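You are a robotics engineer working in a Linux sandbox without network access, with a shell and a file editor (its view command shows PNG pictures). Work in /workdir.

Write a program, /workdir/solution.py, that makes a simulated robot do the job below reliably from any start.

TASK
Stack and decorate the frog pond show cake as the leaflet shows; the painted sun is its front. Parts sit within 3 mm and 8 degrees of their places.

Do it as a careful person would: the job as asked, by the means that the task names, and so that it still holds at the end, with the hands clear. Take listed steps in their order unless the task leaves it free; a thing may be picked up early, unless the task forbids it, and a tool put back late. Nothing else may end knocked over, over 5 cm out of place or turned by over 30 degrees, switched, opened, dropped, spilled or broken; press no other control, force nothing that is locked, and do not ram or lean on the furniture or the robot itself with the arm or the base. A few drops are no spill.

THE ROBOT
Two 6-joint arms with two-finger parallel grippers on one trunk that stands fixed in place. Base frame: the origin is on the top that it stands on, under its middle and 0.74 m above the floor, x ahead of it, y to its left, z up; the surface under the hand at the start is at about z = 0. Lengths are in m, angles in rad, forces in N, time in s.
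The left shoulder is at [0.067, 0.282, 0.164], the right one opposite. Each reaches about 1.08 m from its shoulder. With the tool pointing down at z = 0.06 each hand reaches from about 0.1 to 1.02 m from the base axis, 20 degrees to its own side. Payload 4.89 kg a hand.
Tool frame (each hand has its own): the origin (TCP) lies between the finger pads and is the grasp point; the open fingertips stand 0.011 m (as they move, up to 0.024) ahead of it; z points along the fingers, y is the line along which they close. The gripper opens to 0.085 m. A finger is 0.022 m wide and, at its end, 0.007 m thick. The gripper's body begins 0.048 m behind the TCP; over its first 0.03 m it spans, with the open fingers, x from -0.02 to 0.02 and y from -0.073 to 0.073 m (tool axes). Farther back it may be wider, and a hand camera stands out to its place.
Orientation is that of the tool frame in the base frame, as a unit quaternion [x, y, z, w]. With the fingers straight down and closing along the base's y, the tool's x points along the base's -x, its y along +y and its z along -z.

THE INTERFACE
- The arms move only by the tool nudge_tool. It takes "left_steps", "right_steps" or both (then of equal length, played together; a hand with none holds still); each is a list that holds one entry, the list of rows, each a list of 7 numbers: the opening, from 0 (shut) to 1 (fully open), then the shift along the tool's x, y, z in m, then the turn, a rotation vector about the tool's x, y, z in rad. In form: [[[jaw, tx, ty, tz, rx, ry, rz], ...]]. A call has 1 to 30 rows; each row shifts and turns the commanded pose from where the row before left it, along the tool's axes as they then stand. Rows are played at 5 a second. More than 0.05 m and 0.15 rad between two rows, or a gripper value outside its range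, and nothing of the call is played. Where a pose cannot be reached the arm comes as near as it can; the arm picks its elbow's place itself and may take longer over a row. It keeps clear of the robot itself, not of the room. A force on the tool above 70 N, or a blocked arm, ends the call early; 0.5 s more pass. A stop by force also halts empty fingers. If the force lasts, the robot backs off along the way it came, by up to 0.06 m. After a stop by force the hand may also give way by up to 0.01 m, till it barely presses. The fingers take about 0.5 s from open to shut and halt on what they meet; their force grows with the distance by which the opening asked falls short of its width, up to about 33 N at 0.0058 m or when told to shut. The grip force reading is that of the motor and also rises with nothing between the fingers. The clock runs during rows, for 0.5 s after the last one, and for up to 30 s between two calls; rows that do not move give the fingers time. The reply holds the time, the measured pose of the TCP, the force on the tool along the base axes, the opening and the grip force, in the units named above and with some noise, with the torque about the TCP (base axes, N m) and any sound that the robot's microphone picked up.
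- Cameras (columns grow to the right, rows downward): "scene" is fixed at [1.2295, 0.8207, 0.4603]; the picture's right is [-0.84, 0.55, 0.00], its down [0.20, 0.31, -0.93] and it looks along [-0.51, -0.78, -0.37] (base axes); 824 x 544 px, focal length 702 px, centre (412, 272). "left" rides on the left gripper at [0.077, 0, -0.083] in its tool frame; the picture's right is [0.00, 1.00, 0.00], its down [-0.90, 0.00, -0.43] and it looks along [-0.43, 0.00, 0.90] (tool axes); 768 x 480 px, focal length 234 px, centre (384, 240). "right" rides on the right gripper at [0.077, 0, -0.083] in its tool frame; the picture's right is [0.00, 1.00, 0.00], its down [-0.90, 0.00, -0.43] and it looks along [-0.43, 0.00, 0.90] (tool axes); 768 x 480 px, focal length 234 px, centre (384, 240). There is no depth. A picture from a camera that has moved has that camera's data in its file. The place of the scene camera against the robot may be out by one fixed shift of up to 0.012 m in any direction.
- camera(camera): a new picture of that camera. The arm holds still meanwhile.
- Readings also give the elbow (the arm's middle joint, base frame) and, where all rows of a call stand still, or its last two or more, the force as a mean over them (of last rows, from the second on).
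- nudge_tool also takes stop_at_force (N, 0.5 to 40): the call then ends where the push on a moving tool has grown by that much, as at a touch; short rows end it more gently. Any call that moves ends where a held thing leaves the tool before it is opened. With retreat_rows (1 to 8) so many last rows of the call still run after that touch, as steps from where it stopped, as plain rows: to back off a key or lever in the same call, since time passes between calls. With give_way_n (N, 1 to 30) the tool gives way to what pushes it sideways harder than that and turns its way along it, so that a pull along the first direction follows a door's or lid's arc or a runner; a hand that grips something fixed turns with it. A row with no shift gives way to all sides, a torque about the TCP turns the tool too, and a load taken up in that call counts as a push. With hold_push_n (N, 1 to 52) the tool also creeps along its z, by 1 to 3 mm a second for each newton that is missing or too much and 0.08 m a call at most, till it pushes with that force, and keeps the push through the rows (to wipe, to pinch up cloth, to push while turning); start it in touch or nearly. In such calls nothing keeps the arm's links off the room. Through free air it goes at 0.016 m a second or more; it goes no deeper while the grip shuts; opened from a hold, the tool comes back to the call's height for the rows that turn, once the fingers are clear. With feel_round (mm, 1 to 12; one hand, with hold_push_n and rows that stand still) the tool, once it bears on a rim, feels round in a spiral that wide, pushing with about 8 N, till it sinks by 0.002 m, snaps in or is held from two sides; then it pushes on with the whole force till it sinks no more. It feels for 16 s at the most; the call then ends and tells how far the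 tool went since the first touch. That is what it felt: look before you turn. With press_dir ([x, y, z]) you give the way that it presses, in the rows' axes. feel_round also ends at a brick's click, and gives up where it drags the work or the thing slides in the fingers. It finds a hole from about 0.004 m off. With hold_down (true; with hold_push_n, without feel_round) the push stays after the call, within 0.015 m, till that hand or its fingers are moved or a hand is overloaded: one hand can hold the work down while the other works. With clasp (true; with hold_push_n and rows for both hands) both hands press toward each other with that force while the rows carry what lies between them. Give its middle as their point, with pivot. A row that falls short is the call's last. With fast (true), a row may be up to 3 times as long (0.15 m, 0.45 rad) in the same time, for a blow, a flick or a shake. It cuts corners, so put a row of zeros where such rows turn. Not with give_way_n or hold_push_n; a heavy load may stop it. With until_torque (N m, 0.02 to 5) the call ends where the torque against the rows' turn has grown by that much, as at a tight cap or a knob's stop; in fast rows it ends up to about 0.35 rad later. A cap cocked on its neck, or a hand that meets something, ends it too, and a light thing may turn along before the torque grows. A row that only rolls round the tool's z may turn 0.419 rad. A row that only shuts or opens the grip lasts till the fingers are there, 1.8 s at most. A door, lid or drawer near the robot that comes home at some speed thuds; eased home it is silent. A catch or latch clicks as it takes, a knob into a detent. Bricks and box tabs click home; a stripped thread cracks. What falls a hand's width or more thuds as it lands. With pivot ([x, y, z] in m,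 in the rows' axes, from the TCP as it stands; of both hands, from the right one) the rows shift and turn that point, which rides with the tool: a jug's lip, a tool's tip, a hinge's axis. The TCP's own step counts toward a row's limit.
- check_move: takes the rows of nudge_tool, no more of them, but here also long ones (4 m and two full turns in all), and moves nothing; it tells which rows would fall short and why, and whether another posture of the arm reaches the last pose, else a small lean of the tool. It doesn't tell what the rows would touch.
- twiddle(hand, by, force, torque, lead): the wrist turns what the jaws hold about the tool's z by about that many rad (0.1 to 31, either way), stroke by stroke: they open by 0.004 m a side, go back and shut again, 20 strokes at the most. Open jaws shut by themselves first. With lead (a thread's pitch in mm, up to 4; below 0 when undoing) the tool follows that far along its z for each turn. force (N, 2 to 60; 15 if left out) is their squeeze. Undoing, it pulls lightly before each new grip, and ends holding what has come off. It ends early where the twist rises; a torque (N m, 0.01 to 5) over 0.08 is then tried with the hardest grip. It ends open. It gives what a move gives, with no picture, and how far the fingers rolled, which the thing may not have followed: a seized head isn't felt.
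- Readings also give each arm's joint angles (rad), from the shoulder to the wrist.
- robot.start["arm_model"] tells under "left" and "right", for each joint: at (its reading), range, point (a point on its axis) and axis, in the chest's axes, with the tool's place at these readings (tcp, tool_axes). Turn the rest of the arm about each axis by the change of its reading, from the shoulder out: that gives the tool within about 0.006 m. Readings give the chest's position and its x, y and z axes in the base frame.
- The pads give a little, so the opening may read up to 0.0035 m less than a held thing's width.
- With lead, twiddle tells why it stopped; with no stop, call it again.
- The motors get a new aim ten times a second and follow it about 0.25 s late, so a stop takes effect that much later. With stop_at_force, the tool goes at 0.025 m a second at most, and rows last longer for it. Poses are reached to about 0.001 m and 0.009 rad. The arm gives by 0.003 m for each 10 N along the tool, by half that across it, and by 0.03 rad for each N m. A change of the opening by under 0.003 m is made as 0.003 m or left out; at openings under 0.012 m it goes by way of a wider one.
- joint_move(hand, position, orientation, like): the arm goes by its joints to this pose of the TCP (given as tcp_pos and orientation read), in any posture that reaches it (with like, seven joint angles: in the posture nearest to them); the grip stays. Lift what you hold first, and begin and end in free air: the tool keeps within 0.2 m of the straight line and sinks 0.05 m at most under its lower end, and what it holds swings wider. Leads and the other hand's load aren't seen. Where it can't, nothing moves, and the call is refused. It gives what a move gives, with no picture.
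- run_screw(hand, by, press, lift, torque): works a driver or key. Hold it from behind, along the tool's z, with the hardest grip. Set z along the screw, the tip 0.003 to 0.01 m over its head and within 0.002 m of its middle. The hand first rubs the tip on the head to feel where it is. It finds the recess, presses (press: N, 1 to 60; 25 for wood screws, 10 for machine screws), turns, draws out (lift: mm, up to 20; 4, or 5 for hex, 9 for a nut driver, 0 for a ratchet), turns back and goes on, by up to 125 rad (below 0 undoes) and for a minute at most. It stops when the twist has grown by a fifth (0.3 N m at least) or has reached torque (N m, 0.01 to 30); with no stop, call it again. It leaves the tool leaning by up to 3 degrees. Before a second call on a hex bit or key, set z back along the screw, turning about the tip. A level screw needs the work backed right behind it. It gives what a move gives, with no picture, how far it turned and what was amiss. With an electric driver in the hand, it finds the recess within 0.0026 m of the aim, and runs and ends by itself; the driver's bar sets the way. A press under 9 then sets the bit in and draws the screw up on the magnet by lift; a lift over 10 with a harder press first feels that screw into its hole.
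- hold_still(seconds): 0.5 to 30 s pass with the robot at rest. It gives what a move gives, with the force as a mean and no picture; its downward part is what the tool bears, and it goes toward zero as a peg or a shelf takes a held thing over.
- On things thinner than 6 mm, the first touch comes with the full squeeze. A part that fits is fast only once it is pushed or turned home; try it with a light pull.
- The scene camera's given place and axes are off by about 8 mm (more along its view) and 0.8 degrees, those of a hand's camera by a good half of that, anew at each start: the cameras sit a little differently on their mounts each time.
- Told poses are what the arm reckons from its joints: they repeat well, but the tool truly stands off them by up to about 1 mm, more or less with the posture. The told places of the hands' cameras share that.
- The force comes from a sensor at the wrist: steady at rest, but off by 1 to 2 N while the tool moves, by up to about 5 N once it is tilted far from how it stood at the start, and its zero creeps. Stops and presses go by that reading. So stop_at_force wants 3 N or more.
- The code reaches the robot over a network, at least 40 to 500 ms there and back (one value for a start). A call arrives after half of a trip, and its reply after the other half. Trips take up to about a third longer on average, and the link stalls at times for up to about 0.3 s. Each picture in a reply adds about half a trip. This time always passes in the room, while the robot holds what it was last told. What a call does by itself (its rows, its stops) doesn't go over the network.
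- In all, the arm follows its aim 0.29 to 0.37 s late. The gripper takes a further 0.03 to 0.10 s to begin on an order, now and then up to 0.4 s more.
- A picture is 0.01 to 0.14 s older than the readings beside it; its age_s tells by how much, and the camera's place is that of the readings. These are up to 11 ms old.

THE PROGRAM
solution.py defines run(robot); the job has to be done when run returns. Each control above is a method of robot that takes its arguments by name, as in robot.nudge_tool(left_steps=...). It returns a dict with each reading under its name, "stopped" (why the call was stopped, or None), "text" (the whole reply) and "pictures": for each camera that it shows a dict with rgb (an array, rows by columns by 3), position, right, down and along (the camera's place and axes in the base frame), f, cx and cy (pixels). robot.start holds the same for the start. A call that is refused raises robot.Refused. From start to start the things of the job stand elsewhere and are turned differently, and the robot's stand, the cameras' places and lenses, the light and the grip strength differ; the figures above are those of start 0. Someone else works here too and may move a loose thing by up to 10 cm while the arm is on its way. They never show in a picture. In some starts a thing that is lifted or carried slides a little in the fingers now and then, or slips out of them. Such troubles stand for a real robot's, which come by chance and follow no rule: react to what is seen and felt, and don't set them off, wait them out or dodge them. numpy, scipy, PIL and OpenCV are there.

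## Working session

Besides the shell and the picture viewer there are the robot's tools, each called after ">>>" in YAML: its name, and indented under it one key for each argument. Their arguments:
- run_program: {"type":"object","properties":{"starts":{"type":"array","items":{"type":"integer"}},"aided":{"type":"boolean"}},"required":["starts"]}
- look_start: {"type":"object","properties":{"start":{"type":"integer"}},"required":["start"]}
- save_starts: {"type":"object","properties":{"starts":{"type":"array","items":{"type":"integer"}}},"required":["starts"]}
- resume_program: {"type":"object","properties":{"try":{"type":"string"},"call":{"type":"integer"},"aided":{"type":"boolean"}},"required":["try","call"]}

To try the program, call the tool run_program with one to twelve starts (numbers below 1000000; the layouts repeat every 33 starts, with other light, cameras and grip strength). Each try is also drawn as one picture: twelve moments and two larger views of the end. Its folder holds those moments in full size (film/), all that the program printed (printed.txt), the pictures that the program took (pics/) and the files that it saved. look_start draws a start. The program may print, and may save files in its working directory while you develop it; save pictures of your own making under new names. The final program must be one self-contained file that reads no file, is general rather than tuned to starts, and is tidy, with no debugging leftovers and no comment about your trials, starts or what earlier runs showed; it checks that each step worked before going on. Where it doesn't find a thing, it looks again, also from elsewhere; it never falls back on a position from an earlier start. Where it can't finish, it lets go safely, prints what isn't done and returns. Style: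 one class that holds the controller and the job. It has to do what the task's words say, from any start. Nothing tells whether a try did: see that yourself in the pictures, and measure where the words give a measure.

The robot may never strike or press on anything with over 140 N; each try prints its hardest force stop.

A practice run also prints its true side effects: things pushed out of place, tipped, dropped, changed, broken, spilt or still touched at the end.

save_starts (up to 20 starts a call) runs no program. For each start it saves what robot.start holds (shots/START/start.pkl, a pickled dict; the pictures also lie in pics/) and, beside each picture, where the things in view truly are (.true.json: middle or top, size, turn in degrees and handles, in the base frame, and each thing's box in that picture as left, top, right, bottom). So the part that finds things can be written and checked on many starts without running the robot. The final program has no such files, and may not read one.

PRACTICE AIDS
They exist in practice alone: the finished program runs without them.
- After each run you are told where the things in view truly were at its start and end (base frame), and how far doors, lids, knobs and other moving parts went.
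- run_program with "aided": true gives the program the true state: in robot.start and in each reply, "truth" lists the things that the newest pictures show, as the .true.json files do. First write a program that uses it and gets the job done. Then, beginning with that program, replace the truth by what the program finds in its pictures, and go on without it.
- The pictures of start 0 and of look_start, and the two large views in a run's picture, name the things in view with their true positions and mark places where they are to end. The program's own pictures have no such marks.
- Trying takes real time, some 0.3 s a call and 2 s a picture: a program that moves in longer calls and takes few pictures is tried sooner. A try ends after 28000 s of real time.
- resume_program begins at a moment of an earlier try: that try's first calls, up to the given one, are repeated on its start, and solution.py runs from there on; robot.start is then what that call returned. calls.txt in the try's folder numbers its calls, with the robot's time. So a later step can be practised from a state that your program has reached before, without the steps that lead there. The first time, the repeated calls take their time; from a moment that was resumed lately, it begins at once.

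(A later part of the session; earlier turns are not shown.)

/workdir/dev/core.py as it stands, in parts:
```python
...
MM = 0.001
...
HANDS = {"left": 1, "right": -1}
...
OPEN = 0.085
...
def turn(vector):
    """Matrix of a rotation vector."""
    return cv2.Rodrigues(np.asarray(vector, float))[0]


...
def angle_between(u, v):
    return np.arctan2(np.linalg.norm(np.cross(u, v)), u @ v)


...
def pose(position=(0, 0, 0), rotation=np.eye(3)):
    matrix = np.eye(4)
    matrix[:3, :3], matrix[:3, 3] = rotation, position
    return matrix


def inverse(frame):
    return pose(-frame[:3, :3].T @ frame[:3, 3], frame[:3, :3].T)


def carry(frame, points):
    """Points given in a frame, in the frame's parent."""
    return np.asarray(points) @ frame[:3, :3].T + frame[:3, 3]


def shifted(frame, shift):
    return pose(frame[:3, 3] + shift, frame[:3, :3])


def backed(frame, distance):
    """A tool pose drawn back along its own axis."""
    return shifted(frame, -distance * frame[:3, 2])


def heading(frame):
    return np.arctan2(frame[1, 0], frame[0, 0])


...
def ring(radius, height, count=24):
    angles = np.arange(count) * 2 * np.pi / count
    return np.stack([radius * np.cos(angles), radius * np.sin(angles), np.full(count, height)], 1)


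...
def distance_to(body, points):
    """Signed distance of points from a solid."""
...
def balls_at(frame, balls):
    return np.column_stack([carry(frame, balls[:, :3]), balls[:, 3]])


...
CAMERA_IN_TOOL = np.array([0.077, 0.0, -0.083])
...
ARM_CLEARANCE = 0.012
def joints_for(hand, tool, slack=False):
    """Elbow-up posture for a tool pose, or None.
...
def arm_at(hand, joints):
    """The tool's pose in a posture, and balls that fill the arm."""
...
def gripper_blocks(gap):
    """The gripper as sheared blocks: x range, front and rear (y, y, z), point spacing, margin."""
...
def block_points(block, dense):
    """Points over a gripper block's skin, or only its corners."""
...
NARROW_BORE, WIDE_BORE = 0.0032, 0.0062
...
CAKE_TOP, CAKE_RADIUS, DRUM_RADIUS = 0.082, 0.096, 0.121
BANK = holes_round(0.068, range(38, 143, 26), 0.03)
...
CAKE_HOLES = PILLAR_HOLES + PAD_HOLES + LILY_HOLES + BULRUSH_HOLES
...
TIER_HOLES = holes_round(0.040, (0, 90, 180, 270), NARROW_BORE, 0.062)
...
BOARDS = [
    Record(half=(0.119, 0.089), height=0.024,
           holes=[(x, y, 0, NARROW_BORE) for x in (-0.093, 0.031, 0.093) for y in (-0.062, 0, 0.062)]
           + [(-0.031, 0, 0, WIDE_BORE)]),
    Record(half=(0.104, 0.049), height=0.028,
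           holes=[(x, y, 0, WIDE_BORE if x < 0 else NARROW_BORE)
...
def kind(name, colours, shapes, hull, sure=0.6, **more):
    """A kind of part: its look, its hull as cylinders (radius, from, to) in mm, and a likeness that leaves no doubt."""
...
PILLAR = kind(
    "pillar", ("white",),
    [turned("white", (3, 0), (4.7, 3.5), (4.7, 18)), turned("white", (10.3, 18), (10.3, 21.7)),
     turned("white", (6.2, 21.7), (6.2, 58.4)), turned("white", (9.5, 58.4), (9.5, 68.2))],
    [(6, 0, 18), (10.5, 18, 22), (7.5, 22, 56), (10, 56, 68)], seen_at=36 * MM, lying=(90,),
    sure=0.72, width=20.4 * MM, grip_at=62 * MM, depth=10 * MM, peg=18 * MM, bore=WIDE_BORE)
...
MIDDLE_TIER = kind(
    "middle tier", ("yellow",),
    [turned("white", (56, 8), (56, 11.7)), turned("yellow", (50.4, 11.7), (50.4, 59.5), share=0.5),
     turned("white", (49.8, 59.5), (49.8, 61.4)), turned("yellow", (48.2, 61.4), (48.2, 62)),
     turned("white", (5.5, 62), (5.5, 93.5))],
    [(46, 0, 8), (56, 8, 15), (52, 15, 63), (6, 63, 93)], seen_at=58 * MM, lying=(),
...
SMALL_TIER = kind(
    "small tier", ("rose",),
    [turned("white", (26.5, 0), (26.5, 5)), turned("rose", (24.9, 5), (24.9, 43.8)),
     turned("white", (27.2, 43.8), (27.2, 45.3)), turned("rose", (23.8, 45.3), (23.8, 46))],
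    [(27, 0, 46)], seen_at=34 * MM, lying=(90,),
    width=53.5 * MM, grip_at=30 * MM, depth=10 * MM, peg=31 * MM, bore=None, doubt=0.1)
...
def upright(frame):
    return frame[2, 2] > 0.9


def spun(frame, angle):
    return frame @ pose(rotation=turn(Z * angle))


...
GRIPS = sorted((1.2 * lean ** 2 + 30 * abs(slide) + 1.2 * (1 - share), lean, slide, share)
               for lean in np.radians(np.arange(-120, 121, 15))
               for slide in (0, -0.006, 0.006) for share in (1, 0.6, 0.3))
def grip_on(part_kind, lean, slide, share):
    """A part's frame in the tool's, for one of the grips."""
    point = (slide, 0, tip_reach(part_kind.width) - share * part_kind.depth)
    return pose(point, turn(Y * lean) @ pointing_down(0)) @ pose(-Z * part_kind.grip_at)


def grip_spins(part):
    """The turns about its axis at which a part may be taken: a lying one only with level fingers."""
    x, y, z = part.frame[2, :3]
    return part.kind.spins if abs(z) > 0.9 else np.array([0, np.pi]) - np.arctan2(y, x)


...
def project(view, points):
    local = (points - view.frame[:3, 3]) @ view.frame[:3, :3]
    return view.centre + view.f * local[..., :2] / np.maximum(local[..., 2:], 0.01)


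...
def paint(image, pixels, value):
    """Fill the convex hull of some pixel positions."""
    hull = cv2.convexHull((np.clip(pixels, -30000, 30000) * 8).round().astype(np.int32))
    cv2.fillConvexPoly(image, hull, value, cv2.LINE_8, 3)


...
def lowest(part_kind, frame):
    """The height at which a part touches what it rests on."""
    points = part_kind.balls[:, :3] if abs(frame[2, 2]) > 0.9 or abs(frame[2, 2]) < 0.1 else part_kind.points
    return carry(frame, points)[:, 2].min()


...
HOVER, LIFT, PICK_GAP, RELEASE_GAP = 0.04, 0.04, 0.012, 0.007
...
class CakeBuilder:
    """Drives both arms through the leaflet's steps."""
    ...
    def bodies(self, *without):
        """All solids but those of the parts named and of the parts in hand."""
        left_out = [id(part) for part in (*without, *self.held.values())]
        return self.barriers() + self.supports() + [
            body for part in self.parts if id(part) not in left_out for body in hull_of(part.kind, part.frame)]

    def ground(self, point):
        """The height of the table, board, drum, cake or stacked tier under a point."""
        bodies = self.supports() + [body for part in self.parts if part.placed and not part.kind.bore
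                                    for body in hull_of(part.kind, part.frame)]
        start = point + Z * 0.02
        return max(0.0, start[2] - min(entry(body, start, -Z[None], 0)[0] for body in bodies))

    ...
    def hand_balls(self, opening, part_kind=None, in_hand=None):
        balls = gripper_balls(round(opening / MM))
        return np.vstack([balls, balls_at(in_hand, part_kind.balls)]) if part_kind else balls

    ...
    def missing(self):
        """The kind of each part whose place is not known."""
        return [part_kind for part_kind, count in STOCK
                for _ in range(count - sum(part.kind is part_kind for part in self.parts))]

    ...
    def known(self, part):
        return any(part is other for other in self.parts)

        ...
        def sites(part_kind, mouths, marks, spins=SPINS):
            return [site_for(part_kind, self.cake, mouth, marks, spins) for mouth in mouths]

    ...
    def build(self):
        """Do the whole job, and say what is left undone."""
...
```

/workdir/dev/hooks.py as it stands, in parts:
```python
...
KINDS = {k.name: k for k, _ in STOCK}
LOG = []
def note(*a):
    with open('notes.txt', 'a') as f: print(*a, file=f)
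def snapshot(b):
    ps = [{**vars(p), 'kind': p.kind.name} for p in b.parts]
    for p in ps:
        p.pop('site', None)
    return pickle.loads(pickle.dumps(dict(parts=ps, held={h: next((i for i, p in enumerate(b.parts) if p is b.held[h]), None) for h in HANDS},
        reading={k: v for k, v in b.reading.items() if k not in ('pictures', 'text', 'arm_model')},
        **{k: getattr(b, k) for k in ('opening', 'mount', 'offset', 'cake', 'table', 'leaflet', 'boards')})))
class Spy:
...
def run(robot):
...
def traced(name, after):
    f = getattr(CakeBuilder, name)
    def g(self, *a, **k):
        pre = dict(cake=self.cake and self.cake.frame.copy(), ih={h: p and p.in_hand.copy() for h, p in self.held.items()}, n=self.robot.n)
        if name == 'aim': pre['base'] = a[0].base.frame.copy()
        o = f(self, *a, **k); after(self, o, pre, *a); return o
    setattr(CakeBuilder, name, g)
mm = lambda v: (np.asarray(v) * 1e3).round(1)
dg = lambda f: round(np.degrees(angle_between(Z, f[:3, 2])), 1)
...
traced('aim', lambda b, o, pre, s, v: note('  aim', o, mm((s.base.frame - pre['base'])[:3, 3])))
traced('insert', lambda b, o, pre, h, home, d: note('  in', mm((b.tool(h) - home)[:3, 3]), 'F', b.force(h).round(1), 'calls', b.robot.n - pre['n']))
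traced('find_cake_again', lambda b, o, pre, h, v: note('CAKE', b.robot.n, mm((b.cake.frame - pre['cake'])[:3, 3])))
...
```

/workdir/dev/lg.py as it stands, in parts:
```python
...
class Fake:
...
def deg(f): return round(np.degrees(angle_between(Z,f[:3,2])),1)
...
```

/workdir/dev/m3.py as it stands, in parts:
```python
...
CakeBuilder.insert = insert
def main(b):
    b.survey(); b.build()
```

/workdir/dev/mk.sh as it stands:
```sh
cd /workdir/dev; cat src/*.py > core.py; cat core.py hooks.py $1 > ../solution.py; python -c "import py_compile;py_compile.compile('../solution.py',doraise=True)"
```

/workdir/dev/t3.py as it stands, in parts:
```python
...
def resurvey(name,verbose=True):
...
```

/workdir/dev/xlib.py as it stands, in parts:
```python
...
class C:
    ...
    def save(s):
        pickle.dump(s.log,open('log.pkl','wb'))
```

```bash
cd /workdir/dev; python - <<'E'
s=open('hooks.py').read()
s=s.replace("traced('insert', lambda b, o, pre, h, home, d:","traced('insert', lambda b, o, pre, h, home, d, sh:")
s=s.replace("'cake', 'table', 'leaflet', 'boards')","'cake', 'table', 'leaflet', 'boards', 'marks', 'unseen')")
s+='''traced('confirm', lambda b, o, pre, h, p, s: note('  conf', b.known(p), f'pic{len(LOG)-1}', round(p.score, 2), mm((inverse(s.base.frame @ s.seat) @ p.frame)[:3, 3]), 'cake' if s.base is b.cake else 'BOARD', 't', round(b.reading['time'])))
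traced('refit', lambda b, o, pre, p, v: note('  refit', o, p.kind.name, f'pic{len(LOG)-1}', mm(p.frame[:3, 3]), dg(p.frame), round(p.score, 2)))
traced('search', lambda b, o, pre, s, v: note('SEARCH', b.robot.n, f'pic{len(LOG)-1}', 'missing', [k.name for k in b.missing()], 't', round(b.reading['time'])))
traced('choose', lambda b, o, pre, s: note('CHOOSE', o.hand, o.part.kind.name, mm(o.part.frame[:3, 3]), dg(o.part.frame), 'cost', round(o.cost, 2), 'cake' if o.sites[0].base is b.cake else 'BOARD' if o.sites[0].depth else 'TABLE', 'cpu', round(time.process_time())))
_print = print
def print(*a, **k):
    _print(*a, **k)
    if not k: note('PRINT', *a)
'''
open('hooks.py','w').write(s)
open('m4.py','w').write("def main(b):\n    b.build()\n")
E
cat > mkworlds.py <<'E'
from t3 import *
for n in sys.argv[1:]:
    r,b,V,s=resurvey(n,False)
    for p in b.parts:
        d=deg(p.frame)
        if d<25 and not (p.kind is PILLAR and d>5): 
            c=carry(p.frame,Z*p.kind.seen_at);p.frame=pose(c-Z*p.kind.seen_at,turn(Z*heading(p.frame)))
    st=dict(parts=[{**vars(p),'kind':p.kind.name} for p in b.parts],**{k:getattr(b,k) for k in('cake','table','leaflet','boards')},reading=b.reading)
    if isinstance(st['leaflet'],np.ndarray): st['leaflet']=Record(frame=st['leaflet'],doubt=0.002)
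    pickle.dump(st,open(f'w{s}.pkl','wb'));print(s,[k.name for k in b.missing()])
E
(timeout 570 python mkworlds.py 010_start2 010_start3 010_start8 010_start9 010_start10 > o_a.txt 2>&1 &) ; timeout 570 python mkworlds.py 010_start13 010_start16 010_start18 010_start27 010_start11 > o_b.txt 2>&1; sleep 5; cat o_a.txt o_b.txt
```

```text
13 []
16 []
18 []
27 []
Traceback (most recent call last):
  File "/workdir/dev/mkworlds.py", line 3, in <module>
    r,b,V,s=resurvey(n,False)
            ~~~~~~~~^^^^^^^^^
  File "/workdir/dev/t3.py", line 10, in resurvey
    m,f,miss=fit_mount(found,b.cake.frame)
             ~~~~~~~~~^^^^^^^^^^^^^^^^^^^^
  File "/workdir/dev/core.py", line 656, in fit_mount
    change = least_squares(misses, change, loss="cauchy", f_scale=scale, x_scale=0.001).x
             ~~~~~~~~~~~~~^^^^^^^^^^^^^^^^^^^^^^^^^^^^^^^^^^^^^^^^^^^^^^^^^^^^^^^^^^^^^
  File "/workdir/dev/core.py", line 652, in misses
    return np.append(hole_misses(found, moved_level(frame, change)), 30 * change[4:])
                     ~~~~~~~~~~~^^^^^^^^^^^^^^^^^^^^^^^^^^^^^^^^^^^
  File "/workdir/dev/core.py", line 630, in hole_misses
    return np.concatenate([project(view, carry(frame, point)) - pixel for view, point, pixel in found])
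           ~~~~~~~~~~~~~~^^^^^^^^^^^^^^^^^^^^^^^^^^^^^^^^^^^^^^^^^^^^^^^^^^^^^^^^^^^^^^^^^^^^^^^^^^^^^^
ValueError: need at least one array to concatenate
```

```bash
cd /workdir/dev; cat o_a.txt; ls w*.pkl
cat > sim.py <<'E'
"""Offline stand-in: usage sim.py world [events json]"""
import sys,os,pickle,json,time
os.environ['OMP_NUM_THREADS']=os.environ['OPENBLAS_NUM_THREADS']='1'
src=''.join(open(f'/workdir/dev/src/{f}').read() for f in sorted(os.listdir('/workdir/dev/src')))+open('/workdir/dev/hooks.py').read()
W=sys.argv[1];EV=json.loads(sys.argv[2]) if len(sys.argv)>2 else {}
tag=W+(sys.argv[3] if len(sys.argv)>3 else '');d=f'/tmp/sim/{tag}';os.system(f'rm -rf {d};mkdir -p {d}');os.chdir(d);open('prog.py','w').write(src)
exec(compile(src,d+'/prog.py','exec'));cv2.setNumThreads(1)
from PIL import Image
st=pickle.load(open(f'/workdir/dev/w{W}.pkl','rb'));rng=np.random.default_rng(1)
def rgb(lr,lb,br): g=170*br;return [int(np.clip(v,0,250)) for v in(g*np.exp(lr+.22),g,g*np.exp(lb))]
C=dict(green=rgb(-.7,-.7,.7),magenta=rgb(.32,.12,.7),crimson=rgb(.7,.35,.4),white=rgb(-.2,0,1.2),brown=rgb(.35,-.4,.3),teal=rgb(-.8,0,.9),yellow=rgb(-.14,-.5,1.1),rose=rgb(.16,.06,.9),wood=rgb(.04,-.3,.9),table=rgb(0,0,1),bank=rgb(-.4,-.4,1),dark=(40,35,35),floor=(120,130,140));C[None]=rgb(-.05,-.15,.8)
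class Refused(Exception): pass
class Sim:
    Refused=Refused
    def __init__(s):
        s.cake=st['cake'].frame.copy();s.parts=[Record(kind=KINDS[p['kind']],frame=p['frame'].copy(),ih=None,hand=None) for p in st['parts']]
        s.T={h:pose(st['reading'][h+'_tcp_pos'],Rotation.from_quat(st['reading'][h+'_orientation']).as_matrix()) for h in HANDS};s.g={h:OPEN for h in HANDS};s.F={h:np.zeros(3) for h in HANDS};s.t=0;s.picks=0;s.n=0;s.since=0
        for p in s.parts:
            if deg_(p.frame)<4 or deg_(p.frame)>170 or 1:
                fl=s.floor(p)
                p.frame=shifted(p.frame,Z*(fl-lowest(p.kind,p.frame)))
        s.start=s.read()
    def holes(s):
        H=[(carry(b.frame,h[:3]),h[3]) for b in st['boards'] for h in b.holes]+[(carry(s.cake,h[:3]),h[3]) for h in CAKE_HOLES]
        for p in s.parts:
            if p.hand is None and upright(p.frame):
                if p.kind is MIDDLE_TIER: H+=[(carry(p.frame,h[:3]),h[3]) for h in TIER_HOLES]
                if p.kind is SMALL_TIER: H+=[(carry(p.frame,Z*0.046),WIDE_BORE)]
                if p.kind is PILLAR: H+=[(carry(p.frame,Z*0.068),0.0052)]
        return H
    def floor(s,p):
        tip=p.frame[:3,3];g=0
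        for b in st['boards']:
            if (np.abs(carry(inverse(b.frame),tip)[:2])<b.half).all(): g=b.frame[2,3]
        r=np.linalg.norm((tip-s.cake[:3,3])[:2])
        if r<CAKE_RADIUS: g=CAKE_TOP
        if p.kind is MIDDLE_TIER: return CAKE_TOP+0.042 if r<0.003 else CAKE_TOP+0.05 if r<0.02 else g
        if p.kind is SMALL_TIER: return CAKE_TOP+0.104 if r<0.003 else CAKE_TOP+0.135 if r<0.02 else g
        for q in s.parts:
            if q is not p and not q.kind.bore and q.hand is None and np.linalg.norm((tip-q.frame[:3,3])[:2])<(0.05 if q.kind is MIDDLE_TIER else 0.026): g=max(g,q.frame[2,3]+(0.062 if q.kind is MIDDLE_TIER else 0.046))
        if upright(p.frame):
            for c,b in s.holes():
                if abs(c[2]-g)<0.003 and np.linalg.norm((c-tip)[:2])<0.002 and b>=p.kind.bore: p.hole=c;return g-p.kind.peg
        return g
    def read(s,stopped=None):
        o=dict(time=s.t,stopped=stopped)
        for h in HANDS: o.update({h+'_tcp_pos':s.T[h][:3,3].copy(),h+'_orientation':Rotation.from_matrix(s.T[h][:3,:3]).as_quat(),h+'_finger_gap':s.g[h],h+'_force':s.F[h]})
        return o
    def drop(s,p):
        p.hand=None;p.hole=None;fl=s.floor(p)
        if p.hole is not None: p.frame=pose((*p.hole[:2],0),turn(Z*heading(p.frame)))
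        if not upright(p.frame) and p.kind.lying:
            a=p.frame[:3,2];m=carry(p.frame,p.kind.middle);p.frame=pose(m,turn(Z*np.arctan2(a[1],a[0]))@turn(Y*np.radians(p.kind.lying[0])))@pose(-p.kind.middle)
        p.frame=shifted(p.frame,Z*(fl-lowest(p.kind,p.frame)))
    def nudge_tool(s,stop_at_force=None,**k):
        (h,(rows,)),=[(a[:-6],b) for a,b in k.items()];assert 1<=len(rows)<=30;s.t+=0.8;stopped=None;s.since+=1
        p=next((p for p in s.parts if p.hand==h),None);ev=EV.get(str(s.picks))
        for r in rows:
            assert np.linalg.norm(r[1:4])<=0.05 and np.linalg.norm(r[4:])<=0.15 and 0<=r[0]<=1
            s.t+=0.2;s.T[h]=s.T[h]@pose(r[1:4],turn(r[4:]));want=r[0]*OPEN;T=s.T[h]
            assert joints_for(h,T,True) is not None
            if p is None and want<0.002 and s.g[h]>0.004:
                for q in s.parts:
                    if np.linalg.norm(carry(inverse(T)@q.frame,Z*q.kind.grip_at)[:3]-Z*0.01)<0.016:
                        p=q;q.hand=h;q.ih=inverse(T)@q.frame;q.ih[1,3]-=carry(q.ih,Z*q.kind.grip_at)[1];s.picks+=1;s.since=0;break
            if p and want>p.kind.width: s.drop(p);p=None
            s.g[h]=p.kind.width if p else want;s.F[h]=np.zeros(3)
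            if p:
                p.frame=T@p.ih;pen=s.floor(p)-lowest(p.kind,p.frame)
                if ev and s.since==2 and ev[0]=='slide': p.ih=inverse(T)@shifted(p.frame,-Z*0.005);EV.pop(str(s.picks));ev=None
                if ev and s.since==2 and ev[0]=='slip' and r is rows[min(ev[1],len(rows)-1)]:
                    if p.kind.lying: p.frame=p.frame@pose(rotation=turn(X*1.5))
                    s.drop(p);note('## slip',mm(p.frame[:3,3]));p=None;s.g[h]=0;EV.pop(str(s.picks));return s.read('the held thing left the tool')
                if pen>0 and s.since>1:
                    if pen>0.006: note('!! CRASH',p.kind.name,pen)
                    s.F[h]=Z*2000*pen
                    if stop_at_force and pen*2000>stop_at_force: stopped='touch';break
        if ev and s.since==ev[1] and ev[0] in('cake','part','board'):
            sh=np.array([*ev[2],0]);EV.pop(str(s.picks));note('## move',ev)
            if ev[0]=='cake':
                for q in s.parts:
                    if q.hand is None and np.linalg.norm((q.frame-s.cake)[:2,3])<CAKE_RADIUS: q.frame=shifted(q.frame,sh)
                s.cake=shifted(s.cake,sh)
            else:
                q=[q for q in s.parts if q.kind.name==ev[3] and q.hand is None and q.frame[2,3]<0.03][0];q.frame=shifted(q.frame,sh);s.drop(q)
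        return s.read(stopped)
    def camera(s,camera):
        s.t+=0.6;T=s.T[camera];R=np.array([[0,1,0],[-.903,0,-.43],[-.43,0,.903]]).T;R=Rotation.from_matrix(R).as_matrix();F=T@pose(CAMERA_IN_TOOL,R)
        v=Record(frame=F,f=468,centre=np.array([767.5,479.5]));im=np.zeros((960,1536,3),np.uint8);im[:]=C['floor']
        def P(pts,c):
            z=(pts-F[:3,3])@F[:3,2]
            if (z>0.02).sum()>2: paint(im,project(v,pts[z>0.02]),C[c])
        def box(f,half,z): return carry(f,[(x*half[0],y*half[1],z) for x in np.linspace(-1,1,15) for y in np.linspace(-1,1,15)])
        P(box(st['table'].frame,st['table'].half,0),'table')
        def hole(c,b): P(c+ring(b,0),'dark')
        for b in st['boards']:
            P(np.vstack([box(b.frame,b.half,0),box(b.frame,b.half,-b.frame[2,3])]),'wood')
            for h in b.holes: hole(carry(b.frame,h[:3]),h[3])
        def part(p):
            pts=carry(p.frame,p.kind.points);fl=-1 if p.hand or not upright(p.frame) or not p.kind.bore else s.floor(p)+p.kind.peg*(p.frame[2,3]>0.003);pts[:,2]=np.maximum(pts[:,2],fl)
            for i in np.argsort(-np.linalg.norm(carry(p.frame,p.kind.middles)-F[:3,3],axis=1)):
                P(pts[p.kind.spans[i]],p.kind.shapes[i][1])
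            if upright(p.frame):
                if p.kind is MIDDLE_TIER:
                    for h in TIER_HOLES: hole(carry(p.frame,h[:3]),h[3])
                    P(pts[p.kind.spans[-1]],'white')
                if p.kind is SMALL_TIER: hole(carry(p.frame,Z*.046),WIDE_BORE)
                if p.kind is PILLAR: hole(carry(p.frame,Z*.068),.0052)
        far=lambda p:-np.linalg.norm((p.frame-F)[:2,3])+10*round(p.frame[2,3]/0.05)
        for p in sorted(s.parts,key=far):
            if p.frame[2,3]<0.05: part(p)
        P(carry(s.cake,ring(DRUM_RADIUS,-.072,48)),'white');P(carry(s.cake,np.vstack([ring(.095,-.072,48),ring(.095,0,48)])),'white');P(carry(s.cake,ring(.088,0,48)),'teal')
        for h in BANK: P(carry(s.cake,np.array(h[:3])+ring(.024,0)),'bank')
        for h in CAKE_HOLES: hole(carry(s.cake,h[:3]),h[3])
        for p in sorted(s.parts,key=far):
            if p.frame[2,3]>=0.05: part(p)
        for bl in gripper_blocks(s.g[camera])[:9]: P(carry(T,block_points(bl,False)),'dark')
        im=cv2.GaussianBlur(cv2.resize(im,(768,480),interpolation=cv2.INTER_AREA),(0,0),0.7);Image.fromarray(im).save(f'{s.n}.jpg');s.n+=1
        return dict(s.read(),pictures={camera:dict(rgb=im,position=F[:3,3],right=F[:3,0],down=F[:3,1],along=F[:3,2],f=234,cx=384,cy=240)})
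deg_=lambda f:np.degrees(angle_between(Z,f[:3,2]))
sim=Sim()
def survey(b):
    for k in('cake','table','leaflet','boards'): setattr(b,k,pickle.loads(pickle.dumps(st[k])))
    b.parts=[Record(**{**p,'kind':KINDS[p['kind']]}) for p in st['parts']]
CakeBuilder.survey=survey
def main(b):
    b.build()
    for p in sim.parts:
        f=inverse(sim.cake)@p.frame;note('END',p.kind.name,mm(np.hypot(*f[:2,3])),round(np.degrees(np.arctan2(f[1,3],f[0,3]))),mm(f[2,3]),dg(f),round(np.degrees(heading(f))))
run(sim)
E
(timeout 550 python sim.py 16 > o_a.txt 2>&1 &) ; timeout 550 python sim.py 13 > o_b.txt 2>&1;  cat o_a.txt o_b.txt; cat /tmp/sim/13/notes.txt | head -60
```

```text
2 []
3 []
8 []
9 []
10 []
w10.pkl
w13.pkl
w16.pkl
w18.pkl
w2.pkl
w27.pkl
w3.pkl
w8.pkl
w9.pkl
_supports
    frame = find_board([view], board)
  File "/tmp/sim/16/prog.py", line 736, in find_board
    share, _, points = table_plan(views, "wood", board.height)
                                                 ^^^^^^^^^^^^
AttributeError: 'types.SimpleNamespace' object has no attribute 'height'

setback: a part has been moved
_supports
    frame = find_board([view], board)
  File "/tmp/sim/13/prog.py", line 736, in find_board
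    share, _, points = table_plan(views, "wood", board.height)
                                                 ^^^^^^^^^^^^
AttributeError: 'types.SimpleNamespace' object has no attribute 'height'

CHOOSE right pillar [ 966.3 -190.     1.1] 0.0 cost 0.19 cake cpu 1
  refit True pillar pic0 [ 966.2 -189.9    0. ] 0.0 0.97
  refit True pillar pic1 [ 966.2 -190.     0. ] 0.0 0.96
PICK 0-8 pic1 right pillar [ 966.2 -190.     0. ] 0.0 sc 0.96 lean 15 gap 20.4 Fz 0.0
  grip pic2 [-0.1 -0.1 -0.3] [ 0. -0. -0.] sc 0.93
  aim True [0. 0. 0.]
  in [-0.   0.  -1.5] F [0.  0.  3.5] calls 4
  conf True pic3 0.87 [0. 0. 0.] cake t 30
CHOOSE right pillar [ 649.1 -183.7    1.2] 0.0 cost 0.02 cake cpu 5
  refit True pillar pic4 [ 649.1 -183.7    0. ] 0.0 0.97
  refit True pillar pic5 [ 649.1 -183.7    0. ] 0.0 0.96
PICK 17-25 pic5 right pillar [ 649.1 -183.7    0. ] 0.0 sc 0.96 lean 0 gap 20.4 Fz 0.0
  grip pic6 [ 0.  -0.   0.1] [-0. -0. -0.] sc 0.97
  aim True [-0. -0. -0.]
  in [ 0.  -0.  -1.5] F [0.  0.  2.8] calls 4
  conf True pic7 0.99 [-0.  0.  0.] cake t 58
CHOOSE right pillar [ 560.8 -156.3    1.1] 0.0 cost 0.02 cake cpu 7
  refit True pillar pic8 [ 560.8 -156.3    0. ] 0.0 0.97
  refit True pillar pic9 [ 560.8 -156.3    0. ] 0.0 0.97
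PICK 34-42 pic9 right pillar [ 560.8 -156.3    0. ] 0.0 sc 0.97 lean 0 gap 20.4 Fz 0.0
  grip pic10 [ 0.  -0.   0.1] [ 0. -0. -0.] sc 0.98
  aim True [0. 0. 0.]
  in [-0.   0.  -1.5] F [0.  0.  2.8] calls 4
  conf True pic11 0.98 [0. 0. 0.] cake t 87
CHOOSE right pillar [ 928.  -140.2    1.7] 0.0 cost 0.16 cake cpu 8
  refit True pillar pic12 [ 928.  -140.2    0. ] 0.0 0.97
  refit True pillar pic13 [ 928.  -140.3    0. ] 0.0 0.96
PICK 51-59 pic13 right pillar [ 928.  -140.3    0. ] 0.0 sc 0.96 lean 15 gap 20.4 Fz 0.0
  grip pic14 [-0.   0.2 -0. ] [-0.1 -0.   0. ] sc 0.95
  aim True [-0. -0.  0.]
  in [-0.  -0.  -1.5] F [0. 0. 3.] calls 4
  conf True pic15 0.94 [ 0. -0.  0.] cake t 116
CHOOSE left lily pad [947.7 158.6   0.2] 0.0 cost 1.65 cake cpu 19
FORGET 71 pic16 water lily [785.5 304.3   6.7] 0.66
  refit True lily pad pic16 [947.7 158.6   0. ] 0.0 0.94
PRINT setback: a part has been moved
Traceback (most recent call last):
  File "/tmp/sim/13/prog.py", line 1932, in run
    main(b)
    ~~~~^^^
  File "/workdir/dev/sim.py", line 127, in main
    b.build()
    ~~~~~~~^^
  File "/tmp/sim/13/prog.py", line 1889, in build
    self.fill(sites)
    ~~~~~~~~~^^^^^^^
  File "/tmp/sim/13/prog.py", line 1847, in fill
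    self.search_again()
    ~~~~~~~~~~~~~~~~~^^
  File "/tmp/sim/13/prog.py", line 1339, in search_again
    self.check_supports(hand, views[-1:])
    ~~~~~~~~~~~~~~~~~~~^^^^^^^^^^^^^^^^^^
  File "/tmp/sim/13/prog.py", line 1423, in check_supports
    frame = find_board([view], board)
  File "/tmp/sim/13/prog.py", line 736, in find_board
    share, _, points = table_plan(views, "wood", board.height)
                                                 ^^^^^^^^^^^^
AttributeError: 'types.SimpleNamespace' object has no attribute 'height'

PRINT _supports
```

```bash
cd /workdir/dev; python - <<'E'
s=open('sim.py').read()
s=s.replace("rng=np.random.default_rng(1)","rng=np.random.default_rng(1);TOL=[0.005]\nfor b_,p_ in zip(st['boards'],BOARDS): b_.height=p_.height")
s=s.replace("[:2])<0.002 and b>=","[:2])<TOL[0] and b>=").replace("sim=Sim()","sim=Sim();TOL[0]=0.002")
s=s.replace("p.frame[2,3]>0.003);pts","p.frame[2,3]>0.003);pts")
s=s.replace("""                fl=s.floor(p)
""","""                p.hole=None;fl=s.floor(p)
                if p.hole is not None: p.frame[:2,3]=p.hole[:2]
""")
open('sim.py','w').write(s)
E
(timeout 550 python sim.py 16 > o_a.txt 2>&1 &) ; timeout 550 python sim.py 13 > o_b.txt 2>&1;  cat o_a.txt o_b.txt; grep -v "refit True\|aim True\|  in \|  grip" /tmp/sim/13/notes.txt | tail -n +13 | head -90
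```

```text
giving up: the pillar can not be placed
not done: 1 x middle tier
not done: 1 x small tier
not done: 3 x bulrush
not done: 4 x candle
not done: 4 x pillar
not done: 3 x water lily
not done: 3 x lily pad
not done: 1 x frog
setback: no lily pad can be found and gripped
setback: no lily pad can be found and gripped
setback: no lily pad can be found and gripped
setback: no lily pad can be found and gripped
setback: no lily pad can be found and gripped
setback: no lily pad can be found and gripped
setback: no lily pad can be found and gripped
setback: no lily pad can be found and gripped
setback: no lily pad can be found and gripped
setback: no lily pad can be found and gripped
setback: no lily pad can be found and gripped
setback: no lily pad can be found and gripped
setback: no lily pad can be found and gripped
setback: no lily pad can be found and gripped
setback: no lily pad can be found and gripped
giving up: the lily pad can not be placed
not done: 1 x middle tier
not done: 1 x small tier
not done: 3 x bulrush
not done: 4 x candle
not done: 3 x water lily
not done: 1 x lily pad
not done: 1 x frog
CHOOSE left lily pad [947.7 158.6   0.2] 0.0 cost 1.65 cake cpu 19
PICK 68-77 pic17 left lily pad [947.7 158.6   0. ] 0.0 sc 0.94 lean 15 gap 30.6 Fz 0.0
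  conf True pic20 0.93 [ 0. -0.  0.] cake t 154
CHOOSE left lily pad [640.7 300.6  -0.5] 0.0 cost 0.97 cake cpu 43
PICK 88-96 pic22 left lily pad [640.7 300.6   0. ] 0.0 sc 0.94 lean 0 gap 30.6 Fz 0.0
  conf True pic24 0.96 [-0. -0.  0.] cake t 184
PRINT setback: no lily pad can be found and gripped
PRINT setback: no lily pad can be found and gripped
PRINT setback: no lily pad can be found and gripped
PRINT setback: no lily pad can be found and gripped
PRINT setback: no lily pad can be found and gripped
PRINT setback: no lily pad can be found and gripped
PRINT setback: no lily pad can be found and gripped
PRINT setback: no lily pad can be found and gripped
PRINT setback: no lily pad can be found and gripped
PRINT setback: no lily pad can be found and gripped
PRINT setback: no lily pad can be found and gripped
PRINT setback: no lily pad can be found and gripped
PRINT setback: no lily pad can be found and gripped
PRINT setback: no lily pad can be found and gripped
PRINT setback: no lily pad can be found and gripped
PRINT giving up: the lily pad can not be placed
PRINT not done: 1 x middle tier
PRINT not done: 1 x small tier
PRINT not done: 3 x bulrush
PRINT not done: 4 x candle
PRINT not done: 3 x water lily
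PRINT not done: 1 x lily pad
PRINT not done: 1 x frog
END middle tier 362.1 178 -82.0 0.0 -87
END small tier 397.5 -153 -82.0 0.0 -87
END bulrush 209.5 13 -73.3 0.0 -87
END bulrush 332.1 9 -73.3 0.0 -87
END bulrush 270.7 11 -73.3 0.0 -87
END candle 229.4 -161 -73.1 0.0 -87
END candle 178.1 -156 -73.1 0.0 -87
END candle 249.8 -149 -73.1 0.0 -87
END candle 203.7 -142 -73.1 0.0 -87
END pillar 39.6 -45 -18.0 0.0 -90
END pillar 39.6 -135 -18.0 0.0 -90
END pillar 39.6 135 -18.0 0.0 -90
END pillar 39.6 45 -18.0 0.0 -90
END water lily 268.8 -2 -75.3 0.0 -87
END water lily 396.3 20 -82.0 0.0 -87
END lily pad 77.0 -72 -18.0 0.0 -75
END lily pad 77.0 -144 -18.0 0.0 -30
END frog 419.5 1 -82.0 0.0 -149
END lily pad 144.0 1 -53.8 179.4 93
END water lily 407.4 -34 -80.6 64.3 104
cpu 152 sim 214.5999999999983 calls 122 pics 26
```

```bash
cd /workdir/dev; head -60 /tmp/sim/16/notes.txt; python - <<'E'
from lg import *
for w in (16,13,2,3,9,10,18):
    st=pickle.load(open(f'w{w}.pkl','rb'));print(w,'cake',st['cake'].frame[:3,3],round(np.degrees(heading(st['cake'].frame))),'leaf',st['leaflet'].frame[:2,3],[(b.frame[:2,3],round(np.degrees(heading(b.frame)))) for b in st['boards']])
    for p in st['parts']:
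        if deg(p['frame'])>5: print('   ',p['kind'],p['frame'][:3,3],p['frame'][:3,2],deg(p['frame']))
E
```

```text
CHOOSE right pillar [ 828.1 -229.    12. ] 90.1 cost 16.51 TABLE cpu 2
  refit True pillar pic0 [ 828.1 -228.9   10.5] 90.0 0.94
  refit True pillar pic1 [ 828.2 -229.    10.5] 90.0 0.94
PICK 0-8 pic1 right pillar [ 828.2 -229.    10.5] 90.0 sc 0.94 lean 90 gap 20.4 Fz 0.0
  grip pic2 [ 0.  0. -0.] [ 0. -0. -0.] sc 0.97
  aim True [0. 0. 0.]
FORGET 14 pic2 pillar [ 567.5 -210.6   11.5] 0.97
FORGET 23 pic6 lily pad [604.7 417.5   1.4] 0.58
SEARCH 23 pic6 missing [] t 46
CHOOSE right pillar [ 567.1 -210.5   11.9] 90.5 cost 16.25 TABLE cpu 8
  refit True pillar pic7 [ 567.5 -210.6   10.5] 90.0 0.94
  refit True pillar pic8 [ 567.5 -210.6   10.5] 90.0 0.94
PICK 23-32 pic8 right pillar [ 567.5 -210.6   10.5] 90.0 sc 0.94 lean 90 gap 20.4 Fz 0.0
  grip pic9 [-0.  -0.  -0.3] [ 0. -0.  0.] sc 0.97
  aim True [0. 0. 0.]
FORGET 38 pic9 pillar [ 567.5 -210.6   11.5] 0.97
SEARCH 42 pic11 missing [] t 82
CHOOSE right pillar [ 567.2 -210.5   11.4] 90.1 cost 16.2 TABLE cpu 14
  refit True pillar pic12 [ 567.5 -210.6   10.5] 90.0 0.94
  refit True pillar pic13 [ 567.5 -210.6   10.5] 90.0 0.94
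PICK 42-50 pic13 right pillar [ 567.5 -210.6   10.5] 90.0 sc 0.94 lean 90 gap 20.4 Fz 0.0
  grip pic14 [ 0.   0.  -0.2] [0. 0. 0.] sc 0.97
  aim True [0. 0. 0.]
FORGET 56 pic14 pillar [ 567.5 -210.6   11.5] 0.97
SEARCH 60 pic16 missing [] t 117
CHOOSE right pillar [ 567.1 -210.5   12.1] 90.7 cost 16.22 TABLE cpu 20
  refit True pillar pic17 [ 567.6 -210.6   10.5] 90.0 0.93
  refit True pillar pic18 [ 567.6 -210.3   10.5] 90.0 0.94
PICK 60-68 pic18 right pillar [ 567.6 -210.3   10.5] 90.0 sc 0.94 lean 90 gap 20.4 Fz 0.0
  grip pic19 [-0.  -0.1 -0.4] [ 0. -0. -0.] sc 0.97
  aim True [0. 0. 0.]
FORGET 74 pic19 pillar [ 567.5 -210.6   11.5] 0.97
SEARCH 78 pic21 missing [] t 151
CHOOSE right pillar [ 567.3 -210.8   11.8] 90.8 cost 16.27 TABLE cpu 26
  refit True pillar pic22 [ 567.5 -210.7   10.5] 90.0 0.94
  refit True pillar pic23 [ 567.6 -210.7   10.5] 90.0 0.94
PICK 78-86 pic23 right pillar [ 567.6 -210.7   10.5] 90.0 sc 0.94 lean 90 gap 20.4 Fz 0.0
  grip pic24 [ 0.  -0.  -0.2] [-0.  0.  0.] sc 0.97
  aim True [0. 0. 0.]
FORGET 92 pic24 pillar [ 567.5 -210.6   11.5] 0.97
SEARCH 96 pic26 missing [] t 186
CHOOSE right pillar [ 567.2 -210.6   11.7] 90.4 cost 16.22 TABLE cpu 32
  refit True pillar pic27 [ 567.5 -210.7   10.5] 90.0 0.93
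  refit True pillar pic28 [ 567.5 -210.6   10.5] 90.0 0.94
PICK 96-104 pic28 right pillar [ 567.5 -210.6   10.5] 90.0 sc 0.94 lean 90 gap 20.4 Fz 0.0
  grip pic29 [ 0.  -0.  -0.1] [0. 0. 0.] sc 0.97
  aim True [0. 0. 0.]
FORGET 110 pic29 pillar [ 567.5 -210.6   11.5] 0.97
SEARCH 114 pic31 missing [] t 220
CHOOSE right pillar [ 567.3 -210.5   11.5] 90.4 cost 16.23 TABLE cpu 38
  refit True pillar pic32 [ 567.5 -210.5   10.5] 90.0 0.94
  refit True pillar pic33 [ 567.5 -210.5   10.5] 90.0 0.94
PICK 114-122 pic33 right pillar [ 567.5 -210.5   10.5] 90.0 sc 0.94 lean 90 gap 20.4 Fz 0.0
  grip pic34 [-0.   0.  -0.3] [ 0. -0.  0.] sc 0.97
  aim True [0. 0. 0.]
FORGET 128 pic34 pillar [ 567.5 -210.6   11.5] 0.97
SEARCH 132 pic36 missing [] t 255
CHOOSE right pillar [ 567.4 -210.5   11.1] 89.9 cost 16.21 TABLE cpu 45
  refit True pillar pic37 [ 567.5 -210.6   10.5] 90.0 0.95
  refit True pillar pic38 [ 567.5 -210.6   10.5] 90.0 0.95
16 cake [0.7345 0.0559 0.082 ] 90 leaf [0.5233 0.1689] [(array([0.7185, 0.3445]), 9), (array([ 0.8232, -0.1507]), 1)]
    pillar [ 0.8281 -0.229   0.012 ] [ 0.2489 -0.9685 -0.0026] 90.1
    lily pad [0.6047 0.4175 0.0014] [0.1052 0.8236 0.5573] 56.1
13 cake [0.7582 0.034  0.082 ] 87 leaf [0.5711 0.186 ] [(array([0.8143, 0.3015]), 0), (array([ 0.7952, -0.1593]), 0)]
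    lily pad [0.7638 0.1779 0.0299] [-0.0028 -0.0109 -0.9999] 179.4
    water lily [1.0047 0.3584 0.0163] [-0.8229 -0.3681  0.433 ] 64.3
2 cake [0.7781 0.0431 0.082 ] 93 leaf [0.5668 0.0731] [(array([0.8048, 0.3161]), 0), (array([ 0.7951, -0.1591]), 0)]
    lily pad [0.7006 0.1693 0.0292] [ 0.0054 -0.0732 -0.9973] 175.8
3 cake [0.7826 0.0488 0.082 ] 90 leaf [0.5648 0.0498] [(array([0.8047, 0.3157]), 0), (array([ 0.7732, -0.1472]), -4)]
    pillar [ 0.6879 -0.2212  0.0105] [ 0.0326 -0.9993  0.0161] 89.1
9 cake [0.7807 0.0415 0.082 ] 86 leaf [ 0.561  -0.0195] [(array([0.8046, 0.3149]), 0), (array([ 0.829 , -0.1675]), 2)]
    water lily [0.6498 0.1438 0.0022] [0.9013 0.1084 0.4194] 65.2
    water lily [0.7681 0.4623 0.036 ] [-0.0149 -0.0861 -0.9962] 175.0
10 cake [0.7743 0.031  0.082 ] 92 leaf [0.5705 0.013 ] [(array([0.8104, 0.2831]), -2), (array([ 0.7941, -0.2109]), 0)]
    lily pad [0.9318 0.2878 0.0017] [ 0.8356 -0.0741  0.5443] 57.0
18 cake [0.785  0.0563 0.082 ] 90 leaf [0.5778 0.0463] [(array([0.8046, 0.3162]), 0), (array([ 0.7601, -0.1656]), 1)]
    water lily [0.8814 0.1718 0.0357] [-0.0246  0.0002 -0.9997] 178.6
```

```bash
cd /workdir/dev; cat > wl.py <<'E'
from lg import *
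def world(w):
    st=pickle.load(open(f'/workdir/dev/w{w}.pkl','rb'));b=CakeBuilder(Fake(st,None))
    for k in('cake','table','leaflet','boards'): setattr(b,k,st[k])
    for x,p in zip(b.boards,BOARDS): x.height=p.height
    b.parts=[Record(**{**p,'kind':KINDS[p['kind']]}) for p in st['parts']]
    for p in b.parts:
        d=deg(p.frame)
        if d>25:
            t=min(p.kind.lying,key=lambda t:abs(t-d));a=p.frame[:3,2];c=carry(p.frame,Z*p.kind.seen_at)
            f=pose(c,turn(Z*np.arctan2(a[1],a[0]))@turn(Y*np.radians(t)))@pose(-Z*p.kind.seen_at);p.frame=shifted(f,Z*(b.ground(c)-lowest(p.kind,f)))
    return b
def why(b,hand,tools,balls,bodies):
    for n,tool in enumerate(tools):
        j=joints_for(hand,tool)
        if j is None: return f'ik{n}'
        for nm,B,l in(('hand',balls_at(tool,balls),1.5*MM),('arm',arm_at(hand,j)[1],ARM_CLEARANCE)):
            for i,body in enumerate(bodies):
                d=distance_to(body,B[:,:3])-B[:,3]
                if d.min()<l: return f'{nm}{n} body{i}@{body.frame[:3,3].round(2)} ball{d.argmin()} {d.min()*1e3:.1f}'
    return 'ok'
E
python - <<'E'
from wl import *
b=world(16);p=[p for p in b.parts if p.kind is PILLAR and deg(p.frame)>20][0];bodies=b.bodies(p)
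for e,lean,slide,share in GRIPS:
    if round(abs(np.degrees(lean))) not in(30,45,60): continue
    st=grip_on(PILLAR,lean,slide,share)
    for spin in grip_spins(p):
        tool=p.frame@inverse(spun(st,spin))
        if tool[2,2]<-0.28: print(round(np.degrees(lean)),slide,share,tool[:3,2].round(2),why(b,'right',[tool,backed(tool,.02),backed(tool,HOVER)],b.hand_balls(PILLAR.width+PICK_GAP),bodies),why(b,'right',[tool,shifted(tool,Z*LIFT)],b.hand_balls(PILLAR.width),bodies))
E
```

```text
-30 0 1 [-0.22  0.84 -0.5 ] hand0 body4@[ 0.64  0.06 -0.05] ball1081 -24.7 hand0 body4@[ 0.64  0.06 -0.05] ball1081 -24.7
30 0 1 [-0.22  0.84 -0.5 ] hand0 body4@[ 0.64  0.06 -0.05] ball0 -3.6 hand0 body4@[ 0.64  0.06 -0.05] ball0 -4.0
-30 -0.006 1 [-0.22  0.84 -0.5 ] hand0 body4@[ 0.64  0.06 -0.05] ball1081 -29.9 hand0 body4@[ 0.64  0.06 -0.05] ball1081 -29.9
-30 0.006 1 [-0.22  0.84 -0.5 ] hand0 body4@[ 0.64  0.06 -0.05] ball1081 -19.5 hand0 body4@[ 0.64  0.06 -0.05] ball1081 -19.5
30 -0.006 1 [-0.22  0.84 -0.5 ] hand0 body21@[ 0.89 -0.32  0.02] ball201 -22.8 hand0 body4@[ 0.64  0.06 -0.05] ball0 1.2
30 0.006 1 [-0.22  0.84 -0.5 ] hand0 body4@[ 0.64  0.06 -0.05] ball0 -8.8 hand0 body4@[ 0.64  0.06 -0.05] ball0 -9.2
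-45 0 1 [-0.18  0.68 -0.71] hand0 body4@[ 0.64  0.06 -0.05] ball543 -3.8 hand0 body4@[ 0.64  0.06 -0.05] ball107 -4.4
45 0 1 [-0.18  0.68 -0.71] hand0 body4@[ 0.64  0.06 -0.05] ball0 -3.8 hand0 body4@[ 0.64  0.06 -0.05] ball0 -4.4
-30 0 0.6 [-0.22  0.84 -0.5 ] hand0 body4@[ 0.64  0.06 -0.05] ball1081 -22.7 hand0 body4@[ 0.64  0.06 -0.05] ball1081 -22.7
30 0 0.6 [-0.22  0.84 -0.5 ] hand0 body4@[ 0.64  0.06 -0.05] ball0 -1.6 hand0 body4@[ 0.64  0.06 -0.05] ball0 -2.0
-45 -0.006 1 [-0.18  0.68 -0.71] hand0 body4@[ 0.64  0.06 -0.05] ball543 -8.1 hand0 body4@[ 0.64  0.06 -0.05] ball107 -8.6
-45 0.006 1 [-0.18  0.68 -0.71] hand0 body4@[ 0.64  0.06 -0.05] ball543 0.4 hand0 body4@[ 0.64  0.06 -0.05] ball107 -0.1
45 -0.006 1 [-0.18  0.68 -0.71] hand0 body4@[ 0.64  0.06 -0.05] ball0 0.4 hand0 body4@[ 0.64  0.06 -0.05] ball0 -0.1
45 0.006 1 [-0.18  0.68 -0.71] hand0 body4@[ 0.64  0.06 -0.05] ball0 -8.1 hand0 body4@[ 0.64  0.06 -0.05] ball0 -8.6
-30 -0.006 0.6 [-0.22  0.84 -0.5 ] hand0 body4@[ 0.64  0.06 -0.05] ball1081 -27.9 hand0 body4@[ 0.64  0.06 -0.05] ball1081 -27.9
-30 0.006 0.6 [-0.22  0.84 -0.5 ] hand0 body4@[ 0.64  0.06 -0.05] ball1081 -17.5 hand0 body4@[ 0.64  0.06 -0.05] ball1081 -17.5
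30 -0.006 0.6 [-0.22  0.84 -0.5 ] hand0 body21@[ 0.89 -0.32  0.02] ball201 -23.2 hand0 body21@[ 0.89 -0.32  0.02] ball204 -23.5
30 0.006 0.6 [-0.22  0.84 -0.5 ] hand0 body4@[ 0.64  0.06 -0.05] ball0 -6.8 hand0 body4@[ 0.64  0.06 -0.05] ball0 -7.2
-30 0 0.3 [-0.22  0.84 -0.5 ] hand0 body4@[ 0.64  0.06 -0.05] ball1081 -21.2 hand0 body4@[ 0.64  0.06 -0.05] ball1081 -21.2
30 0 0.3 [-0.22  0.84 -0.5 ] hand0 body4@[ 0.64  0.06 -0.05] ball0 -0.1 hand0 body4@[ 0.64  0.06 -0.05] ball0 -0.5
-45 0 0.6 [-0.18  0.68 -0.71] hand0 body4@[ 0.64  0.06 -0.05] ball543 -1.0 hand0 body4@[ 0.64  0.06 -0.05] ball107 -1.5
45 0 0.6 [-0.18  0.68 -0.71] hand0 body4@[ 0.64  0.06 -0.05] ball0 -1.0 hand0 body4@[ 0.64  0.06 -0.05] ball0 -1.5
-60 0 1 [-0.12  0.48 -0.87] hand0 body4@[ 0.64  0.06 -0.05] ball543 -3.0 hand0 body4@[ 0.64  0.06 -0.05] ball107 -3.7
60 0 1 [-0.12  0.48 -0.87] hand0 body4@[ 0.64  0.06 -0.05] ball0 -3.0 hand0 body4@[ 0.64  0.06 -0.05] ball0 -3.7
-30 -0.006 0.3 [-0.22  0.84 -0.5 ] hand0 body4@[ 0.64  0.06 -0.05] ball1081 -26.4 hand0 body4@[ 0.64  0.06 -0.05] ball1081 -26.4
-30 0.006 0.3 [-0.22  0.84 -0.5 ] hand0 body4@[ 0.64  0.06 -0.05] ball1081 -16.0 hand0 body4@[ 0.64  0.06 -0.05] ball1081 -16.0
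30 -0.006 0.3 [-0.22  0.84 -0.5 ] hand0 body21@[ 0.89 -0.32  0.02] ball203 -23.9 hand0 body21@[ 0.89 -0.32  0.02] ball298 -23.4
30 0.006 0.3 [-0.22  0.84 -0.5 ] hand0 body4@[ 0.64  0.06 -0.05] ball0 -5.3 hand0 body4@[ 0.64  0.06 -0.05] ball0 -5.7
-45 -0.006 0.6 [-0.18  0.68 -0.71] hand0 body4@[ 0.64  0.06 -0.05] ball543 -5.2 hand0 body4@[ 0.64  0.06 -0.05] ball107 -5.8
-45 0.006 0.6 [-0.18  0.68 -0.71] hand0 body21@[ 0.89 -0.32  0.02] ball699 -16.6 hand0 body21@[ 0.89 -0.32  0.02] ball702 -17.2
45 -0.006 0.6 [-0.18  0.68 -0.71] hand0 body21@[ 0.89 -0.32  0.02] ball203 -16.6 hand0 body21@[ 0.89 -0.32  0.02] ball206 -17.2
45 0.006 0.6 [-0.18  0.68 -0.71] hand0 body4@[ 0.64  0.06 -0.05] ball0 -5.2 hand0 body4@[ 0.64  0.06 -0.05] ball0 -5.8
-60 -0.006 1 [-0.12  0.48 -0.87] hand0 body4@[ 0.64  0.06 -0.05] ball107 -6.0 hand0 body4@[ 0.64  0.06 -0.05] ball107 -6.7
-60 0.006 1 [-0.12  0.48 -0.87] hand0 body4@[ 0.64  0.06 -0.05] ball543 -0.0 hand0 body4@[ 0.64  0.06 -0.05] ball107 -0.7
60 -0.006 1 [-0.12  0.48 -0.87] hand0 body4@[ 0.64  0.06 -0.05] ball0 -0.0 hand0 body4@[ 0.64  0.06 -0.05] ball0 -0.7
60 0.006 1 [-0.12  0.48 -0.87] hand0 body4@[ 0.64  0.06 -0.05] ball0 -6.0 hand0 body4@[ 0.64  0.06 -0.05] ball0 -6.7
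-45 0 0.3 [-0.18  0.68 -0.71] hand0 body4@[ 0.64  0.06 -0.05] ball107 1.1 hand0 body4@[ 0.64  0.06 -0.05] ball552 0.6
45 0 0.3 [-0.18  0.68 -0.71] hand0 body4@[ 0.64  0.06 -0.05] ball0 1.1 hand0 body4@[ 0.64  0.06 -0.05] ball0 0.6
-45 -0.006 0.3 [-0.18  0.68 -0.71] hand0 body4@[ 0.64  0.06 -0.05] ball107 -3.1 hand0 body4@[ 0.64  0.06 -0.05] ball552 -3.7
-45 0.006 0.3 [-0.18  0.68 -0.71] hand0 body21@[ 0.89 -0.32  0.02] ball701 -15.7 hand0 body21@[ 0.89 -0.32  0.02] ball699 -15.0
45 -0.006 0.3 [-0.18  0.68 -0.71] hand0 body21@[ 0.89 -0.32  0.02] ball205 -15.7 hand0 body21@[ 0.89 -0.32  0.02] ball203 -15.0
45 0.006 0.3 [-0.18  0.68 -0.71] hand0 body4@[ 0.64  0.06 -0.05] ball0 -3.1 hand0 body4@[ 0.64  0.06 -0.05] ball0 -3.7
-60 0 0.6 [-0.12  0.48 -0.87] hand0 body4@[ 0.64  0.06 -0.05] ball543 0.5 hand0 body4@[ 0.64  0.06 -0.05] ball107 -0.2
60 0 0.6 [-0.12  0.48 -0.87] hand0 body4@[ 0.64  0.06 -0.05] ball0 0.5 hand0 body4@[ 0.64  0.06 -0.05] ball0 -0.2
-60 -0.006 0.6 [-0.12  0.48 -0.87] hand0 body4@[ 0.64  0.06 -0.05] ball107 -2.5 hand0 body4@[ 0.64  0.06 -0.05] ball107 -3.2
-60 0.006 0.6 [-0.12  0.48 -0.87] hand0 body21@[ 0.89 -0.32  0.02] ball696 -9.2 hand0 body21@[ 0.89 -0.32  0.02] ball699 -9.9
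60 -0.006 0.6 [-0.12  0.48 -0.87] hand0 body21@[ 0.89 -0.32  0.02] ball200 -9.2 hand0 body21@[ 0.89 -0.32  0.02] ball203 -9.9
60 0.006 0.6 [-0.12  0.48 -0.87] hand0 body4@[ 0.64  0.06 -0.05] ball0 -2.5 hand0 body4@[ 0.64  0.06 -0.05] ball0 -3.2
-60 0 0.3 [-0.12  0.48 -0.87] hand0 body21@[ 0.89 -0.32  0.02] ball698 -13.5 hand0 body21@[ 0.89 -0.32  0.02] ball701 -11.1
60 0 0.3 [-0.12  0.48 -0.87] hand0 body21@[ 0.89 -0.32  0.02] ball202 -13.5 hand0 body21@[ 0.89 -0.32  0.02] ball205 -11.1
-60 -0.006 0.3 [-0.12  0.48 -0.87] hand0 body4@[ 0.64  0.06 -0.05] ball107 0.1 hand0 body4@[ 0.64  0.06 -0.05] ball107 -0.6
-60 0.006 0.3 [-0.12  0.48 -0.87] hand0 body21@[ 0.89 -0.32  0.02] ball701 -10.4 hand0 body21@[ 0.89 -0.32  0.02] ball696 -7.3
60 -0.006 0.3 [-0.12  0.48 -0.87] hand0 body21@[ 0.89 -0.32  0.02] ball205 -10.4 hand0 body21@[ 0.89 -0.32  0.02] ball200 -7.3
60 0.006 0.3 [-0.12  0.48 -0.87] hand0 body4@[ 0.64  0.06 -0.05] ball0 0.1 hand0 body4@[ 0.64  0.06 -0.05] ball0 -0.6
```

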